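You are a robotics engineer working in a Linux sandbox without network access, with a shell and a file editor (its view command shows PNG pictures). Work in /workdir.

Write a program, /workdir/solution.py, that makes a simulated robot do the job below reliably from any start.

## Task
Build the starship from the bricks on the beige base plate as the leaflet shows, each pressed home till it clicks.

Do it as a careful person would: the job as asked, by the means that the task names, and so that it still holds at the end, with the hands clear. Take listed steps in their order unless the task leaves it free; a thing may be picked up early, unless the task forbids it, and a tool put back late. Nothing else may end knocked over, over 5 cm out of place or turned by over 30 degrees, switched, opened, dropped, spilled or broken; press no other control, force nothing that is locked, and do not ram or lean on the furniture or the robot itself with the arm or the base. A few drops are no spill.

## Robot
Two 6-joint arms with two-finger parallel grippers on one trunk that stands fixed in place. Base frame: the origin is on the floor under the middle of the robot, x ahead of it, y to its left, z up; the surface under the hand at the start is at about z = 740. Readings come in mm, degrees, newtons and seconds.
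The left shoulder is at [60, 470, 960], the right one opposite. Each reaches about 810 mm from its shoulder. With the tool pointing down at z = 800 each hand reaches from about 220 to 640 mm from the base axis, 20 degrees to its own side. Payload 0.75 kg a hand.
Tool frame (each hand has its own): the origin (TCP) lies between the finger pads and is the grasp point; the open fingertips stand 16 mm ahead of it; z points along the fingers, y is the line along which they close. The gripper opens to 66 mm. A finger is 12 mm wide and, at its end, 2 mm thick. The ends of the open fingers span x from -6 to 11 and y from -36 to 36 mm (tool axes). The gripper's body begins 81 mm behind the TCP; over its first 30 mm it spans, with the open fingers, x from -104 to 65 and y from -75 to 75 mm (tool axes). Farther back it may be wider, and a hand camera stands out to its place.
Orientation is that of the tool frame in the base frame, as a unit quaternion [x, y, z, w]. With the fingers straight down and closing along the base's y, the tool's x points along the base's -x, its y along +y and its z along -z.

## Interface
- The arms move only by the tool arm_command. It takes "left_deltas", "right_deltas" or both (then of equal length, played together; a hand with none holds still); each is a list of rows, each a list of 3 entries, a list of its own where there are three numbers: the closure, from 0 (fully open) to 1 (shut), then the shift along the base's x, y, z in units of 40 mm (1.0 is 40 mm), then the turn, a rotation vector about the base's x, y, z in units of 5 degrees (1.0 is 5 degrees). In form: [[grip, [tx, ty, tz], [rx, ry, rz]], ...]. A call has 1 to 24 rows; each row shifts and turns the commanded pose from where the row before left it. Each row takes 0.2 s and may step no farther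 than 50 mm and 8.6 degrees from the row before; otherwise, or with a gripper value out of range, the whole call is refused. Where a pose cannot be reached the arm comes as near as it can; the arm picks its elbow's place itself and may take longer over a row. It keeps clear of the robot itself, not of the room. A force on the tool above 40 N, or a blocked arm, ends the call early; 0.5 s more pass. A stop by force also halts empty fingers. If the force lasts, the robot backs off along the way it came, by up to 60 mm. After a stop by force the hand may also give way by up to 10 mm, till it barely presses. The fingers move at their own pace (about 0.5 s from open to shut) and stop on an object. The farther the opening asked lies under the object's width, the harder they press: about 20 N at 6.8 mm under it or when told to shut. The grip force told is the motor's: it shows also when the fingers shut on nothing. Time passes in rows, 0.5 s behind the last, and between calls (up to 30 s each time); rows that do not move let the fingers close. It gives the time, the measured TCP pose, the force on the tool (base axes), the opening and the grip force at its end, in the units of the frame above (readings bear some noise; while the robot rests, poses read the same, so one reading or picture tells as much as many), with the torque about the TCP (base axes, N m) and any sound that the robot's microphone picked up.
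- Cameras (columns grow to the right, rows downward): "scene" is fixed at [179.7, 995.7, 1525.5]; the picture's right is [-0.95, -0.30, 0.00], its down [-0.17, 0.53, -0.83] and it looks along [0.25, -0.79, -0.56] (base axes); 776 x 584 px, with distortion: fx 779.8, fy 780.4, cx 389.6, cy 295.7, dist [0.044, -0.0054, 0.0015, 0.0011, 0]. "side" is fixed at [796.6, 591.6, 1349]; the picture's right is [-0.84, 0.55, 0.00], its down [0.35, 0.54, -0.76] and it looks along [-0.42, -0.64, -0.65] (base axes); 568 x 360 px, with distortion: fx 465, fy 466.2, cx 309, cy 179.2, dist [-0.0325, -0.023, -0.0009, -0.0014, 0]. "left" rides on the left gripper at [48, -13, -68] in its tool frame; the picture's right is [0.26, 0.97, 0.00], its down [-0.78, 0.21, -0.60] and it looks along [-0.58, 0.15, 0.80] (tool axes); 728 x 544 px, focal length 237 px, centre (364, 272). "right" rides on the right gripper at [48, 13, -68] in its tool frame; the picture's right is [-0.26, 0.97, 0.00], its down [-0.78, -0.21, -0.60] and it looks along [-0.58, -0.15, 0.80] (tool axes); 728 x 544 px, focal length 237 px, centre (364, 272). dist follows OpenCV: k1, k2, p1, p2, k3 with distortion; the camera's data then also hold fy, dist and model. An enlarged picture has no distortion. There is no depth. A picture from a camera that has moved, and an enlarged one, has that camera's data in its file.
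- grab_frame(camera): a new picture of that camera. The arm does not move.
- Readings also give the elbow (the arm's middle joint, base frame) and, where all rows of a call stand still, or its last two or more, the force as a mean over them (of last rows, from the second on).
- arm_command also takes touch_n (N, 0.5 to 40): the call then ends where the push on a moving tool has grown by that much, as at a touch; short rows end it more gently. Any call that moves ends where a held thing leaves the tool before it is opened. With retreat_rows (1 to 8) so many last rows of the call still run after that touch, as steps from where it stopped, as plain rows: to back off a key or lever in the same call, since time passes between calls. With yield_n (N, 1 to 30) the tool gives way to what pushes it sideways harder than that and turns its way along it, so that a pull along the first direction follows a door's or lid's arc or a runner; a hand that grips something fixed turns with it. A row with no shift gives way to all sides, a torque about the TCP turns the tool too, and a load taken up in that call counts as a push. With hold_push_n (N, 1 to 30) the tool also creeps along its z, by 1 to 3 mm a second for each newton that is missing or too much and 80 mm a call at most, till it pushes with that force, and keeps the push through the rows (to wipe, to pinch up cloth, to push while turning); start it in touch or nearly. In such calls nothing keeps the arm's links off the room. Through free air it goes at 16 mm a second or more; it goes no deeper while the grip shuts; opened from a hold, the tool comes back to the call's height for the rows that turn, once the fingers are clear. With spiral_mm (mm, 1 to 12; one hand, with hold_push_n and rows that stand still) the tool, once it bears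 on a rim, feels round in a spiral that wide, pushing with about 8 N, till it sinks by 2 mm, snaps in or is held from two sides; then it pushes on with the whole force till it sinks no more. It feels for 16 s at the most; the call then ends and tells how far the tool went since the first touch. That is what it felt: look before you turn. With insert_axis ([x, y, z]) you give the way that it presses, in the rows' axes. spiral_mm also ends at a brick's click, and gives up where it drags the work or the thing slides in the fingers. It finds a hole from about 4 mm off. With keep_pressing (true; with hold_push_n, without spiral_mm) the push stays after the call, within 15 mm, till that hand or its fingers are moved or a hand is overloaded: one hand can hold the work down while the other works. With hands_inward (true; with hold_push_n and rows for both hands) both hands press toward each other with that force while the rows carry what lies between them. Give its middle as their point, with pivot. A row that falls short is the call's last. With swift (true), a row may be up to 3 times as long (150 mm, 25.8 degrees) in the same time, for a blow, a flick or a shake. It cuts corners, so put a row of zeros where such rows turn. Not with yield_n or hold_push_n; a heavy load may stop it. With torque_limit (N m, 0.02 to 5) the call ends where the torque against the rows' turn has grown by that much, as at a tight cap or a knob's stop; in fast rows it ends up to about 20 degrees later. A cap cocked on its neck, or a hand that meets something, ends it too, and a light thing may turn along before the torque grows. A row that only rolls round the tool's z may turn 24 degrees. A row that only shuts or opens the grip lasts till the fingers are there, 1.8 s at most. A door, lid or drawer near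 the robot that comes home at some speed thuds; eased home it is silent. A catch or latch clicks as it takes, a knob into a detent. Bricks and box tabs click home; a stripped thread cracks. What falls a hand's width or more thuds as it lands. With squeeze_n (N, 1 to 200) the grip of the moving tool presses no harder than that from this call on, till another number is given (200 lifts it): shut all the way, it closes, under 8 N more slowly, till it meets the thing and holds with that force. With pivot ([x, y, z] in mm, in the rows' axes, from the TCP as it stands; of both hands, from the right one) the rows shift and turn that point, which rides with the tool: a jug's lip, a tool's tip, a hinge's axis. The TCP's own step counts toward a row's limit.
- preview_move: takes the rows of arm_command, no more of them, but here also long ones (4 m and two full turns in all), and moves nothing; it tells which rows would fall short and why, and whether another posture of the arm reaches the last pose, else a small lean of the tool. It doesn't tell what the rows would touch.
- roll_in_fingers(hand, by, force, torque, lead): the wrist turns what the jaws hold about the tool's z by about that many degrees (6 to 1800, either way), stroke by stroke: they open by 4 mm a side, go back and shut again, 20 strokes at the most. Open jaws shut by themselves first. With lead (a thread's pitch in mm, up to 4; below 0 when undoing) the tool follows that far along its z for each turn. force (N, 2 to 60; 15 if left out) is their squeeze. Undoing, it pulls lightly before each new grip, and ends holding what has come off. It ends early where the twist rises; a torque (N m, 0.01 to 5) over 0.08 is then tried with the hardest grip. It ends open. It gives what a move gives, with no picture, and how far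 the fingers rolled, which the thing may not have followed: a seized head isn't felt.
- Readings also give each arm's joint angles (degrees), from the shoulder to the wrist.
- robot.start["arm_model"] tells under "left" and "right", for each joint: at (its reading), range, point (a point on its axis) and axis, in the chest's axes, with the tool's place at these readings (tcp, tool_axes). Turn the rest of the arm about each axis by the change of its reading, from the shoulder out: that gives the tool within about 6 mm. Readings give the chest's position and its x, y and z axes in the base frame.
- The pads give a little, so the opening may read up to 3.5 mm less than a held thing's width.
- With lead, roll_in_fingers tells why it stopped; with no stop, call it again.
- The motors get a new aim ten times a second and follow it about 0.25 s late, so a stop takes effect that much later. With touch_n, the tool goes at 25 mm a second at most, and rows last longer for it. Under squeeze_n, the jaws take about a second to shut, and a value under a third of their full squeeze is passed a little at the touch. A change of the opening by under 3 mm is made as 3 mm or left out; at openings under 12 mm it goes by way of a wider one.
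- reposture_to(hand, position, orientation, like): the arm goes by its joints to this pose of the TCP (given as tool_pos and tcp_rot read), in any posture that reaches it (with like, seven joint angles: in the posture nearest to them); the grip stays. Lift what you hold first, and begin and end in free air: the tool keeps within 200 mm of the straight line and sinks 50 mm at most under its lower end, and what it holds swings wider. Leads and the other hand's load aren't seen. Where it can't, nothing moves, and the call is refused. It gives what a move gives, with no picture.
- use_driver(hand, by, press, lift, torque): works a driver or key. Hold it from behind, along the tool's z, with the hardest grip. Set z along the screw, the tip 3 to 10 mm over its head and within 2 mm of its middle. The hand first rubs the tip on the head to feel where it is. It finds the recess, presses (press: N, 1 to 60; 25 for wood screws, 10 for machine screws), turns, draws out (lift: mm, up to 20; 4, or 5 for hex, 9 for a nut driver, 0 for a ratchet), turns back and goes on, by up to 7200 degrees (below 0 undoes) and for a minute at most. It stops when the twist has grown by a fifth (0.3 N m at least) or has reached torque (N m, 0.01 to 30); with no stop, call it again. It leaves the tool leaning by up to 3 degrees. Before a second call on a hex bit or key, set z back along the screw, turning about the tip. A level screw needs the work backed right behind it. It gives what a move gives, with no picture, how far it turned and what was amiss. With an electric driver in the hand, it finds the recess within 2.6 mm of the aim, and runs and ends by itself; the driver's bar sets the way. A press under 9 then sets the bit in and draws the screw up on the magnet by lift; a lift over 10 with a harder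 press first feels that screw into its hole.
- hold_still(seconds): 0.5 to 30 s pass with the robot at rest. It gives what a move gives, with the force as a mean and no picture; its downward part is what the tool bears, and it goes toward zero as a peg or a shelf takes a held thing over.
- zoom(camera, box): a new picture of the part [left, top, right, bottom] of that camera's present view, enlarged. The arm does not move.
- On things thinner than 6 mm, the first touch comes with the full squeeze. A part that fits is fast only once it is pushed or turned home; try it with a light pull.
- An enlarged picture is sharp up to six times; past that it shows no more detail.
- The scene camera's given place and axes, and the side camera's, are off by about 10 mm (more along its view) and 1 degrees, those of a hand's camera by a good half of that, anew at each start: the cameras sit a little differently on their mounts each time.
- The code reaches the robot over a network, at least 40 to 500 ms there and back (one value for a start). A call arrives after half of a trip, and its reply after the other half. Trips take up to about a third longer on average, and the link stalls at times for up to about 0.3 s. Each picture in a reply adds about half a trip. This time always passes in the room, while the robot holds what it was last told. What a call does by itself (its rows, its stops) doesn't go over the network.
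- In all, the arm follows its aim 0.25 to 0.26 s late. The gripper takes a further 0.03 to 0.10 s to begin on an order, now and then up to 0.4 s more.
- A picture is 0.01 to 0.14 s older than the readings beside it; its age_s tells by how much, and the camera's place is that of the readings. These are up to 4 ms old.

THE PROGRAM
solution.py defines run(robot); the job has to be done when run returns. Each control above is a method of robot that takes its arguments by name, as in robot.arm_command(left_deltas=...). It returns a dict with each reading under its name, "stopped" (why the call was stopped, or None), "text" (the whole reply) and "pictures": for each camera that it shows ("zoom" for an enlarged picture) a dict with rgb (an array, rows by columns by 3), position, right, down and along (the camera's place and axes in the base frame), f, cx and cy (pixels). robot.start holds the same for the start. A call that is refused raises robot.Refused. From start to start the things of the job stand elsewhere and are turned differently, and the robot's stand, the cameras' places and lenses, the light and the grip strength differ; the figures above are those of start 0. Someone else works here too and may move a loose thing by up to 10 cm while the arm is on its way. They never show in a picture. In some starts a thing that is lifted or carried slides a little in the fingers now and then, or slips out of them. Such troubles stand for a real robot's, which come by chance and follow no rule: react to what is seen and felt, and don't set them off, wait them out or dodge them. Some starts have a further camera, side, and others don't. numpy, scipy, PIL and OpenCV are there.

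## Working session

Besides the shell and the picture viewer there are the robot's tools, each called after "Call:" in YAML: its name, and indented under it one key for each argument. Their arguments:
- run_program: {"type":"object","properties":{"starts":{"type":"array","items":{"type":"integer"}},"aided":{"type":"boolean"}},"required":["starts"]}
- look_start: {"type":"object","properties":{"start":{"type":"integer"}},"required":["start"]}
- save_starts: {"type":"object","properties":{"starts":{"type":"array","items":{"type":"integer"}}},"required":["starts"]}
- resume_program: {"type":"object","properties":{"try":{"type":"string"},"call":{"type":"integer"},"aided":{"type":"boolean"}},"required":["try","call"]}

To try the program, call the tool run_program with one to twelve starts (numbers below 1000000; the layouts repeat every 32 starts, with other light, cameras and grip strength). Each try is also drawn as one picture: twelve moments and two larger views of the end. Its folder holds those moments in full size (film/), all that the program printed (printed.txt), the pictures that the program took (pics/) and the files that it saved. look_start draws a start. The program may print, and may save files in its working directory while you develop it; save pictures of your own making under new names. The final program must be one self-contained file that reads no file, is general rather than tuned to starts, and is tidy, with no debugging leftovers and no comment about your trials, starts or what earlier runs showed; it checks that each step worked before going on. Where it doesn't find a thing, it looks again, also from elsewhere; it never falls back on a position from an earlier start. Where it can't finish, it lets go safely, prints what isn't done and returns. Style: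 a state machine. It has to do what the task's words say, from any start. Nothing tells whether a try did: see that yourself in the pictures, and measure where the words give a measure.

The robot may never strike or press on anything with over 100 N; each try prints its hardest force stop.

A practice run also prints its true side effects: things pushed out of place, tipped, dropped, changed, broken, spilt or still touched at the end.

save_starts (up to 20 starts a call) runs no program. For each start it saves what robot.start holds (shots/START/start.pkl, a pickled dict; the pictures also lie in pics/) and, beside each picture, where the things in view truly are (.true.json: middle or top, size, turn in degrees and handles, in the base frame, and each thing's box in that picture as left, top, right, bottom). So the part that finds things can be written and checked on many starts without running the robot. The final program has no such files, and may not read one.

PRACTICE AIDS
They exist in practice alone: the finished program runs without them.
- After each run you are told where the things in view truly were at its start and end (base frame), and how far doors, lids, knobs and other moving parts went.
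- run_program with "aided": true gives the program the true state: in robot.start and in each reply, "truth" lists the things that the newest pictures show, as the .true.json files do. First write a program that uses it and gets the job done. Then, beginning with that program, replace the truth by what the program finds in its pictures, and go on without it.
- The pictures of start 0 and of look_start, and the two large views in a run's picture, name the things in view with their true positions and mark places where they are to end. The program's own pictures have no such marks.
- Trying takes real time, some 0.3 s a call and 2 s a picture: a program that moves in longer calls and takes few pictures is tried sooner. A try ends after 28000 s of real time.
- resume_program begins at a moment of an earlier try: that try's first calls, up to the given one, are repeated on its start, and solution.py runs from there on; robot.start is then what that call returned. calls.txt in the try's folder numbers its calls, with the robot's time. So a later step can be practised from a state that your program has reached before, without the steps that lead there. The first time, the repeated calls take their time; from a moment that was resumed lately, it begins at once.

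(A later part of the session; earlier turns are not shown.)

View /tmp/v.png

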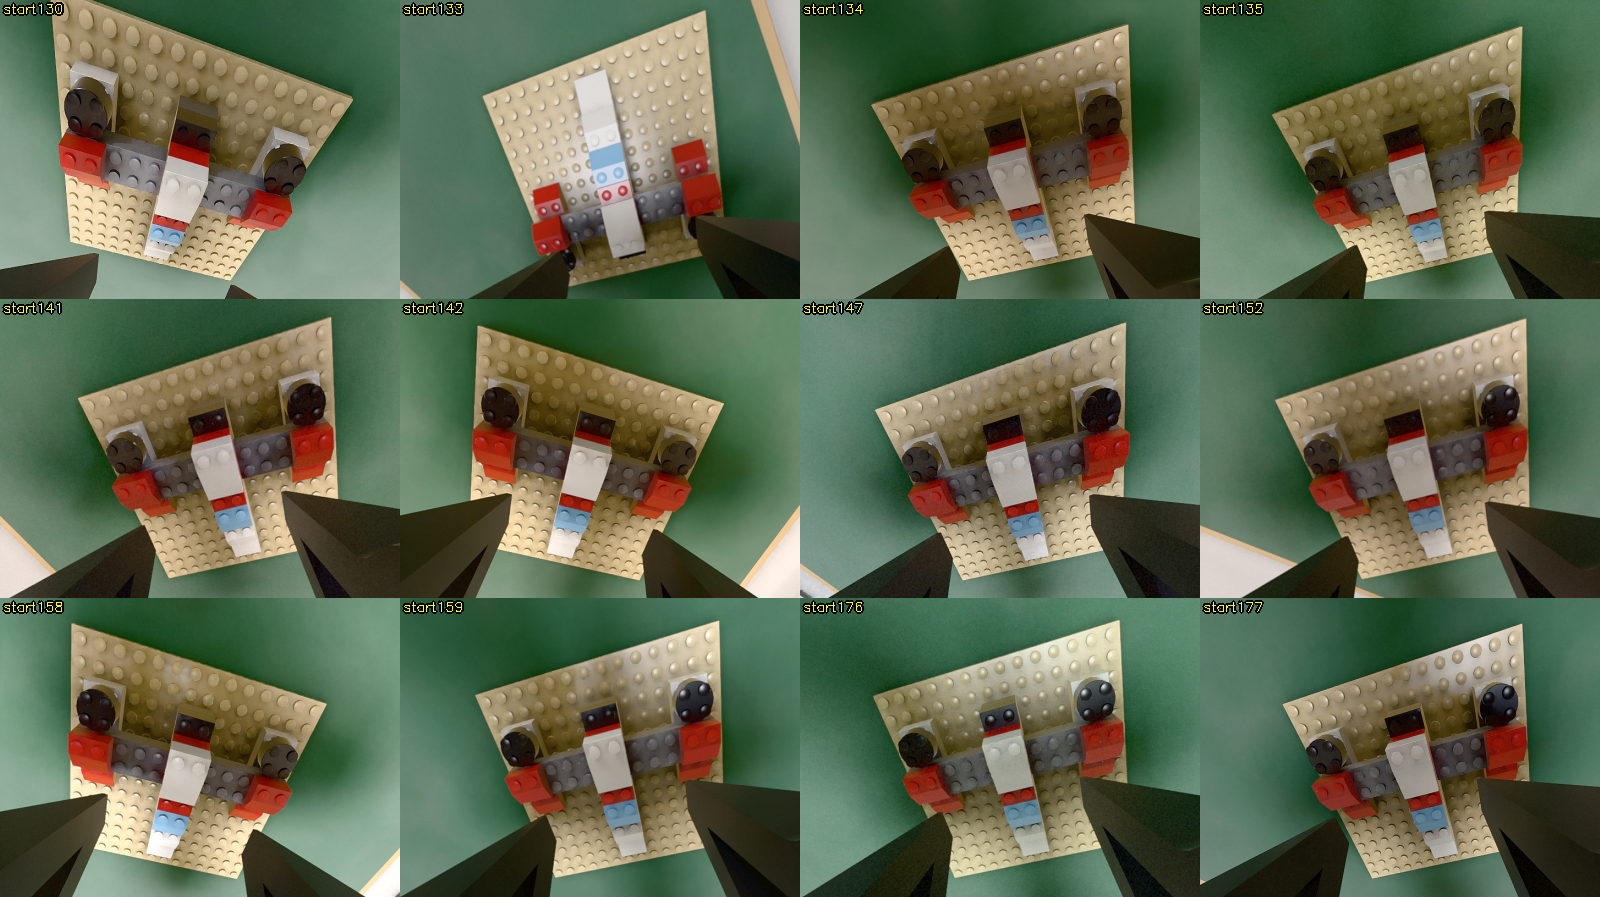

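```bash
cd /workdir; for s in 141 158 159 177 133; do echo "== $s"; grep -n "pop\|ACCEPT\|tamping\|click" runs/039_start$s/log.txt | cut -c1-200 | head -70; done
```

```text
== 141
91:[143]    tamping 1/4 at [-0.   0.   6.5] tilt 10 turn [ 9.1 -1.9 -0.3]
93:[148]      HEARD click
94:[148]      text heard: click
98:[152] ACCEPT t=301 {'click': 1, 'pop': 0}
151:[231]    tamping 1/4 at [0.  0.  6.5] tilt 14 turn [ 3.5  0.2 -0.3]
154:[237]      HEARD click
158:[241] ACCEPT t=453 {'click': 1, 'pop': 0}
186:[278]    tamping 1/4 at [0.  0.  3.9] tilt 20 turn [ 6.5  0.1 -0.1]
188:[285]      HEARD click
192:[289] ACCEPT t=522 {'click': 1, 'pop': 0}
215:[322]    tamping 1/4 at [0.  0.  6.5] tilt 10 turn [ 9.1 -0.6 -0.2]
218:[327]      HEARD click
222:[331] ACCEPT t=581 {'click': 1, 'pop': 0}
250:[373]    tamping 1/4 at [0.  0.  6.5] tilt 14 turn [ 0.8  0.9 -0.4]
253:[379]      HEARD click
257:[383] ACCEPT t=652 {'click': 1, 'pop': 0}
284:[423]    tamping 1/2 at [-2.7  0.   6.5] tilt 10 turn [ 5.8 -2.  -0.3]
286:[427]      HEARD click
290:[431] ACCEPT t=719 {'click': 1, 'pop': 0}
326:[487]      HEARD click
331:[491] ACCEPT t=819 {'click': 1, 'pop': 0}
371:[554]    tamping 1/4 at [0.  0.  6.5] tilt 10 turn [-1.2 -6.6  0. ]
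374:[560]      HEARD click
378:[564] ACCEPT t=935 {'click': 1, 'pop': 0}
429:[635]    tamping 1/4 at [0.  0.  6.5] tilt 14 turn [-1.8 -5.9  0. ]
432:[641]      HEARD click
436:[645] ACCEPT t=1066 {'click': 1, 'pop': 0}
468:[686]    tamping 1/4 at [0.  0.  6.5] tilt 14 turn [ 6.  -0.1 -0.3]
471:[695]      HEARD click
475:[699] ACCEPT t=1142 {'click': 1, 'pop': 0}
517:[760]    tamping 1/2 at [0.  0.  6.5] tilt 10 turn [-1.8  0.4 34.8]
583:[868]      HEARD click
588:[872] ACCEPT t=1455 {'click': 1, 'pop': 0}
622:[931]      HEARD click
627:[935] ACCEPT t=1559 {'click': 1, 'pop': 0}
656:[971]    tamping 1/2 at [0.  0.  6.5] tilt 10 turn [ 9.7 -1.  -1.2]
665:[983]    tamping 2/2 at [0.  0.  6.5] tilt 10 turn [ 9.7 -1.2 -0.2]
675:[996] ACCEPT t=1652 {'click': 0, 'pop': 0}
716:[1058]      HEARD pop, click
717:[1058]      text heard: pop, click
722:[1061]    tamping 1/8 at [-0.   0.   6.5] tilt 14 turn [ 4.4 -0.9 -0.5]
733:[1074]    tamping 2/8 at [-0.   0.   6.5] tilt 14 turn [ 4.2 -1.4 -0.8]
743:[1086]    tamping 3/8 at [-16.   16.    6.5] tilt 14 turn [  2.8  -4.1 -90.6]
750:[1098]    tamping 4/8 at [ 2.8 16.   6.5] tilt 20 turn [  5.6  -9.3 -90.9]
757:[1110]    tamping 5/8 at [-34.8  16.    6.5] tilt 10 turn [ -0.8  -0.6 -91. ]
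764:[1122]    tamping 6/8 at [-0.  29.3 -3.1] tilt 20 turn [ 9.4 -3.1 -1.4]
772:[1132]    tamping 7/8 at [-40.   -0.    6.5] tilt 10 turn [-0.5 -1.1 -1.2]
779:[1142]    tamping 8/8 at [-40.   36.    6.5] tilt 14 turn [ 4.2 -1.6 -0.6]
786:[1154] ACCEPT t=1920 {'click': 1, 'pop': 1}
823:[1212]    tamping 1/4 at [0.  0.  6.5] tilt 10 turn [ 4.5 -0.2 -0.2]
826:[1221]      HEARD click
830:[1225] ACCEPT t=2034 {'click': 1, 'pop': 0}
850:[1254]      HEARD click
856:[1258]    tamping 1/2 at [-2.7  0.   6.5] tilt 14 turn [-4.5  1.4 -1.1]
864:[1270] ACCEPT t=2101 {'click': 1, 'pop': 0}
893:[1318]      HEARD click
899:[1322]    tamping 1/2 at [-2.7  0.   6.5] tilt 10 turn [ 9.3 -1.1 -0.1]
907:[1334] ACCEPT t=2212 {'click': 1, 'pop': 0}
951:[1408]      HEARD click
957:[1412]    tamping 1/2 at [-2.7  0.   6.5] tilt 14 turn [ 5.8 -0.2 -0.3]
965:[1423] ACCEPT t=2368 {'click': 1, 'pop': 0}
1006:[1483]    tamping 1/4 at [0.  0.  3.9] tilt 10 turn [ 1.6  0.2 -0.2]
1009:[1491]      HEARD click
1013:[1495] ACCEPT t=2485 {'click': 1, 'pop': 0}
== 158
98:[179]    tamping 1/4 at [0.  0.  6.5] tilt 25 turn [5.1 1.3 0.1]
100:[183]      HEARD click
101:[183]      text heard: click
105:[187] ACCEPT t=334 {'click': 1, 'pop': 0}
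132:[229]    tamping 1/4 at [0.  0.  6.5] tilt 14 turn [6.1 2.5 1.2]
135:[236]      HEARD click
139:[240] ACCEPT t=400 {'click': 1, 'pop': 0}
324:[443]    tamping 1/4 at [0.  0.  3.9] tilt 20 turn [6.4 1.  0.2]
326:[448]      HEARD click
330:[452] ACCEPT t=630 {'click': 1, 'pop': 0}
356:[492]    tamping 1/4 at [-0.  -0.   6.5] tilt 10 turn [-4.1  0.8  0.4]
359:[498]      HEARD click
363:[502] ACCEPT t=695 {'click': 1, 'pop': 0}
400:[562]    tamping 1/4 at [-0.  -0.   6.5] tilt 20 turn [-0.1  0.7  0.5]
403:[567]      HEARD click
407:[571] ACCEPT t=792 {'click': 1, 'pop': 0}
429:[608]      HEARD click
434:[612] ACCEPT t=838 {'click': 1, 'pop': 0}
466:[667]      HEARD click
471:[671] ACCEPT t=921 {'click': 1, 'pop': 0}
498:[711]    tamping 1/4 at [ 0.  -0.   6.5] tilt 10 turn [ 0.8 -4.9  0.1]
500:[718]      HEARD click
504:[722] ACCEPT t=981 {'click': 1, 'pop': 0}
543:[781]    tamping 1/4 at [-0.  -0.   6.5] tilt 20 turn [ 2.2  4.4 -0.1]
545:[786]      HEARD click
549:[790] ACCEPT t=1077 {'click': 1, 'pop': 0}
568:[821]      HEARD click
573:[825] ACCEPT t=1118 {'click': 1, 'pop': 0}
600:[864]    tamping 1/4 at [0.  0.  6.5] tilt 20 turn [-7.   1.   0.3]
603:[870]      HEARD click
607:[874] ACCEPT t=1176 {'click': 1, 'pop': 0}
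637:[921]      HEARD click
642:[925] ACCEPT t=1251 {'click': 1, 'pop': 0}
669:[964]    tamping 1/2 at [ 0.  -0.   6.5] tilt 10 turn [-4.6  0.4  0.2]
678:[976]    tamping 2/2 at [ 0.  -0.   6.5] tilt 10 turn [-4.8 -0.2 -0.1]
690:[989] ACCEPT t=1333 {'click': 0, 'pop': 0}
726:[1047]      HEARD click
733:[1053]    tamping 1/2 at [0.  0.  6.5] tilt 14 turn [-1.7  1.1 -0.6]
741:[1064] ACCEPT t=1447 {'click': 1, 'pop': 0}
755:[1085]      HEARD pop
756:[1085]      text heard: pop
759:[1088]      HEARD click
767:[1097]    tamping 1/10 at [0.  0.  6.5] tilt 10 turn [-4.6  0.6  0.3]
770:[1104]      HEARD click
774:[1108] ACCEPT t=1502 {'click': 2, 'pop': 1}
813:[1161]      HEARD click
819:[1165]    tamping 1/2 at [-2.7  0.   6.5] tilt 14 turn [-7.   0.3  0.5]
827:[1176] ACCEPT t=1599 {'click': 1, 'pop': 0}
852:[1214]    tamping 1/2 at [-2.7  0.   6.5] tilt 10 turn [-9.4  0.4  0.4]
854:[1218]      HEARD click
858:[1222] ACCEPT t=1656 {'click': 1, 'pop': 0}
892:[1278]      HEARD click
898:[1282]    tamping 1/2 at [-2.7  0.   6.5] tilt 25 turn [-10.3   1.   -0.3]
908:[1296] ACCEPT t=1760 {'click': 1, 'pop': 0}
933:[1332]    tamping 1/4 at [0.  0.  3.9] tilt 10 turn [-5.2 -0.2 -0.1]
935:[1337]      HEARD click
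939:[1341] ACCEPT t=1814 {'click': 1, 'pop': 0}
== 159
102:[184]    tamping 1/4 at [0.  0.  6.5] tilt 10 turn [ 1.3 -9.6 -0.1]
105:[190]      HEARD click
106:[190]      text heard: click
110:[194] ACCEPT t=393 {'click': 1, 'pop': 0}
138:[234]    tamping 1/4 at [0.  0.  6.5] tilt 10 turn [ 1.1 -8.3 -0.2]
141:[240]      HEARD click
149:[246] ACCEPT t=459 {'click': 1, 'pop': 0}
264:[404]    tamping 1/4 at [0.  0.  3.9] tilt 10 turn [-1.3 -5.9 -0. ]
266:[410]      HEARD click
270:[414] ACCEPT t=665 {'click': 1, 'pop': 0}
297:[455]    tamping 1/4 at [-0.  -0.   6.5] tilt 10 turn [ 1.  -9.6 -0.3]
300:[461]      HEARD click
304:[465] ACCEPT t=729 {'click': 1, 'pop': 0}
330:[500]    tamping 1/4 at [0.  0.  6.5] tilt 10 turn [-0.1 -9.1 -0.3]
333:[506]      HEARD click
337:[510] ACCEPT t=790 {'click': 1, 'pop': 0}
394:[594]      HEARD click
400:[600] ACCEPT t=897 {'click': 1, 'pop': 0}
433:[657]      HEARD click
438:[661] ACCEPT t=990 {'click': 1, 'pop': 0}
463:[698]    tamping 1/4 at [ 0.  -0.   6.5] tilt -10 turn [-9.9 -1.7 -0.3]
466:[704]      HEARD click
470:[708] ACCEPT t=1057 {'click': 1, 'pop': 0}
507:[765]    tamping 1/4 at [ 0.  -0.   6.5] tilt 10 turn [5.  0.7 0.1]
510:[770]      HEARD click
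514:[774] ACCEPT t=1160 {'click': 1, 'pop': 0}
543:[816]    tamping 1/4 at [0.  0.  6.5] tilt 10 turn [-0.1 -4.9 -0.3]
546:[822]      HEARD click
550:[826] ACCEPT t=1230 {'click': 1, 'pop': 0}
581:[880]      HEARD click
586:[884] ACCEPT t=1317 {'click': 1, 'pop': 0}
624:[945]      HEARD click
628:[948] ACCEPT t=1403 {'click': 1, 'pop': 0}
645:[979]      HEARD click
650:[983] ACCEPT t=1451 {'click': 1, 'pop': 0}
688:[1043]    tamping 1/2 at [0.  0.  6.5] tilt 10 turn [-1.5 -0.3 -0.7]
690:[1047]      HEARD click
694:[1051] ACCEPT t=1558 {'click': 1, 'pop': 0}
720:[1092]      HEARD pop
721:[1092]      text heard: pop
733:[1107]    tamping 1/10 at [0.  0.  6.5] tilt 10 turn [ 1.2 -8.8 -0. ]
736:[1113]      HEARD click
741:[1117]    tamping 2/10 at [-9.4  0.   6.5] tilt 10 turn [ 1.4 -9.3 -0.1]
751:[1130]    tamping 3/10 at [9.4 0.  6.5] tilt 10 turn [ 1.6 -9.5 -0.2]
761:[1142]    tamping 4/10 at [0.  0.  6.5] tilt 10 turn [ 1.5 -9.6 -0.5]
771:[1154]    tamping 5/10 at [20.   0.  -3.1] tilt 10 turn [ 1.5 -9.5 -0.5]
778:[1164]    tamping 6/10 at [24.7  0.  -3.1] tilt 10 turn [ 1.6 -9.9 -0.4]
785:[1174]    tamping 7/10 at [ -0.  -24.   -3.1] tilt -10 turn [-8.1  7.4 89.5]
792:[1186]    tamping 8/10 at [ -0.  -42.8  -3.1] tilt -10 turn [-8.3  7.4 90. ]
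799:[1199]    tamping 9/10 at [-0.  24.  -3.1] tilt 10 turn [ 9.3 -6.4 89.4]
806:[1211]    tamping 10/10 at [ 0.  42.8 -3.1] tilt 10 turn [ 8.7 -6.2 90.1]
813:[1223] ACCEPT t=1829 {'click': 1, 'pop': 1}
847:[1278]      HEARD click
853:[1282]    tamping 1/2 at [-2.7  0.   6.5] tilt 10 turn [ 0.1 -5.1  0.1]
861:[1294] ACCEPT t=1942 {'click': 1, 'pop': 0}
899:[1357]    tamping 1/2 at [-2.7  0.   6.5] tilt 10 turn [ 0.4 -9.4 -0.3]
901:[1363]      HEARD click
905:[1367] ACCEPT t=2053 {'click': 1, 'pop': 0}
933:[1406]    tamping 1/2 at [-2.7  0.   6.5] tilt 10 turn [-3.5 12.5  0.6]
935:[1411]      HEARD click
939:[1415] ACCEPT t=2116 {'click': 1, 'pop': 0}
978:[1475]    tamping 1/4 at [0.  0.  3.9] tilt 10 turn [ 0.4 -8.8 -0.1]
981:[1481]      HEARD click
985:[1485] ACCEPT t=2223 {'click': 1, 'pop': 0}
== 177
85:[138]    tamping 1/4 at [0.  0.  6.5] tilt 10 turn [ 3.9 -3.2  0. ]
88:[144]      HEARD click
89:[144]      text heard: click
93:[148] ACCEPT t=270 {'click': 1, 'pop': 0}
140:[220]    tamping 1/4 at [0.  0.  6.5] tilt 14 turn [-4.4  5.2 -0.2]
143:[226]      HEARD click
147:[230] ACCEPT t=375 {'click': 1, 'pop': 0}
217:[326]    tamping 1/4 at [0.  0.  3.9] tilt 20 turn [ 2.7 -3.7 -0.5]
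219:[330]      HEARD click
224:[336] ACCEPT t=533 {'click': 1, 'pop': 0}
249:[371]    tamping 1/4 at [0.  0.  6.5] tilt 10 turn [ 6.3 -7.  -0. ]
252:[376]      HEARD click
256:[380] ACCEPT t=589 {'click': 1, 'pop': 0}
281:[415]    tamping 1/4 at [0.  0.  6.5] tilt 10 turn [ 3.2 -2.8 -0.2]
284:[420]      HEARD click
288:[424] ACCEPT t=647 {'click': 1, 'pop': 0}
307:[456]      HEARD click
312:[460] ACCEPT t=697 {'click': 1, 'pop': 0}
349:[524]      HEARD click
354:[528] ACCEPT t=801 {'click': 1, 'pop': 0}
381:[564]    tamping 1/4 at [-0.  -0.   6.5] tilt 10 turn [-5.4 -3.8  0. ]
383:[569]      HEARD click
387:[573] ACCEPT t=862 {'click': 1, 'pop': 0}
425:[632]    tamping 1/4 at [0.  0.  6.5] tilt 10 turn [-7.7 -7.5 -0.3]
428:[641]      HEARD click
432:[645] ACCEPT t=969 {'click': 1, 'pop': 0}
459:[684]    tamping 1/4 at [0.  0.  6.5] tilt 14 turn [ 0.6 -1.  -0.5]
462:[690]      HEARD click
466:[694] ACCEPT t=1033 {'click': 1, 'pop': 0}
497:[746]      HEARD click
502:[750] ACCEPT t=1119 {'click': 1, 'pop': 0}
534:[802]      HEARD click
539:[806] ACCEPT t=1209 {'click': 1, 'pop': 0}
560:[835]      HEARD click
565:[839] ACCEPT t=1255 {'click': 1, 'pop': 0}
604:[899]    tamping 1/2 at [0.  0.  6.5] tilt 10 turn [ 1.4 -0.1 -0.5]
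606:[904]      HEARD click
610:[909] ACCEPT t=1360 {'click': 1, 'pop': 0}
652:[976]    tamping 1/4 at [0.  0.  6.5] tilt 10 turn [-3.   3.4 -0.2]
655:[982]      HEARD pop, click
656:[982]      text heard: pop, click
661:[986]    tamping 2/10 at [-9.4  0.   6.5] tilt 10 turn [-3.2  3.2 -0.2]
673:[999]    tamping 3/10 at [9.4 0.  6.5] tilt 10 turn [-3.3  3.3 -0.3]
683:[1011]    tamping 4/10 at [0.  0.  6.5] tilt 10 turn [-3.2  3.2 -0.2]
693:[1023]    tamping 5/10 at [20.   0.  -3.1] tilt 10 turn [-3.1  3.1 -0.1]
700:[1032]    tamping 6/10 at [24.7  0.  -3.1] tilt 14 turn [ 0.  -0.4 -0.1]
707:[1043]    tamping 7/10 at [-0.  24.  -3.1] tilt -10 turn [-28.    0.   88.2]
715:[1056]    tamping 8/10 at [ 0.  42.8 -3.1] tilt -10 turn [-27.7  -0.3  88.4]
722:[1071]    tamping 9/10 at [  0.  -24.   -3.1] tilt 10 turn [  0.   5. -90.]
729:[1084]    tamping 10/10 at [ -0.  -42.8  -3.1] tilt 10 turn [ -0.1   4.4 -90.1]
737:[1100] ACCEPT t=1663 {'click': 1, 'pop': 1}
770:[1155]      HEARD click
776:[1159]    tamping 1/2 at [-2.7  0.   6.5] tilt 14 turn [-3.8  3.3 -0.3]
784:[1171] ACCEPT t=1773 {'click': 1, 'pop': 0}
855:[1280]    tamping 1/2 at [-2.7  0.   6.5] tilt 10 turn [-4.5  7.4 -0.2]
857:[1287]      HEARD click
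861:[1291] ACCEPT t=1941 {'click': 1, 'pop': 0}
892:[1340]      HEARD click
898:[1344]    tamping 1/2 at [-2.7  0.   6.5] tilt 10 turn [ 4.3 -4.1 -0.3]
906:[1356] ACCEPT t=2048 {'click': 1, 'pop': 0}
931:[1393]    tamping 1/4 at [0.  0.  3.9] tilt 10 turn [ 7.3 -5.6 -0. ]
933:[1398]      HEARD click
937:[1402] ACCEPT t=2112 {'click': 1, 'pop': 0}
== 133
98:[147]    tamping 1/4 at [0.  0.  6.5] tilt 10 turn [-3.   2.3 -0.4]
101:[153]      HEARD click
102:[153]      text heard: click
107:[157] ACCEPT t=354 {'click': 1, 'pop': 0}
138:[193]    tamping 1/4 at [0.  0.  6.5] tilt 20 turn [ 5.2 -1.5 -0.3]
141:[198]      HEARD click
145:[202] ACCEPT t=425 {'click': 1, 'pop': 0}
222:[295]    tamping 1/4 at [-0.   0.   3.9] tilt 25 turn [ 8.2 -1.8 -0.3]
232:[310]    tamping 2/4 at [-4.7  0.   6.1] tilt 14 turn [-0.9  0.7  1.4]
234:[315]      HEARD click
238:[319] ACCEPT t=624 {'click': 1, 'pop': 0}
271:[356]    tamping 1/4 at [0.  0.  6.5] tilt 10 turn [ 9.8 -3.2 -0.2]
274:[363]      HEARD click
278:[367] ACCEPT t=700 {'click': 1, 'pop': 0}
314:[412]    tamping 1/4 at [0.  0.  6.5] tilt 14 turn [ 4.4 -2.1 -0.6]
316:[418]      HEARD click
321:[422] ACCEPT t=806 {'click': 1, 'pop': 0}
345:[451]      HEARD click
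350:[455] ACCEPT t=861 {'click': 1, 'pop': 0}
387:[510]      HEARD click
389:[511]      HEARD pop
390:[511]      text heard: pop
395:[514]    tamping 1/8 at [-2.7  0.   6.5] tilt 20 turn [ 1.6  0.2 -0.3]
397:[522]      HEARD click
401:[526] ACCEPT t=995 {'click': 2, 'pop': 1}
432:[562]    tamping 1/4 at [-0.  -0.   6.5] tilt 10 turn [-4.5 -8.7 -0.3]
435:[568]      HEARD click
439:[572] ACCEPT t=1070 {'click': 1, 'pop': 0}
482:[637]    tamping 1/4 at [0.  0.  6.5] tilt 20 turn [-2.3 -5.   0.4]
485:[643]      HEARD click
489:[647] ACCEPT t=1202 {'click': 1, 'pop': 0}
524:[687]    tamping 1/4 at [0.  0.  6.5] tilt 14 turn [ 1.   0.3 -0.2]
527:[696]      HEARD click
531:[700] ACCEPT t=1291 {'click': 1, 'pop': 0}
575:[765]      HEARD click
580:[769] ACCEPT t=1440 {'click': 1, 'pop': 0}
624:[826]      HEARD click
629:[830] ACCEPT t=1550 {'click': 1, 'pop': 0}
678:[896]      HEARD click
683:[900] ACCEPT t=1686 {'click': 1, 'pop': 0}
730:[972]      HEARD click
735:[976] ACCEPT t=1865 {'click': 1, 'pop': 0}
778:[1038]    tamping 1/4 at [0.  0.  6.5] tilt 14 turn [ 4.7  0.6 -0.2]
781:[1047]      HEARD click
785:[1051] ACCEPT t=2003 {'click': 1, 'pop': 0}
831:[1110]      HEARD click
836:[1114] ACCEPT t=2122 {'click': 1, 'pop': 0}
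873:[1167]      HEARD click
878:[1171] ACCEPT t=2230 {'click': 1, 'pop': 0}
913:[1224]      HEARD click
918:[1228] ACCEPT t=2340 {'click': 1, 'pop': 0}
947:[1262]    tamping 1/4 at [-0.   0.   3.9] tilt -14 turn [ 5.5 -2.2 -0.7]
950:[1269]      HEARD click
954:[1273] ACCEPT t=2418 {'click': 1, 'pop': 0}
```

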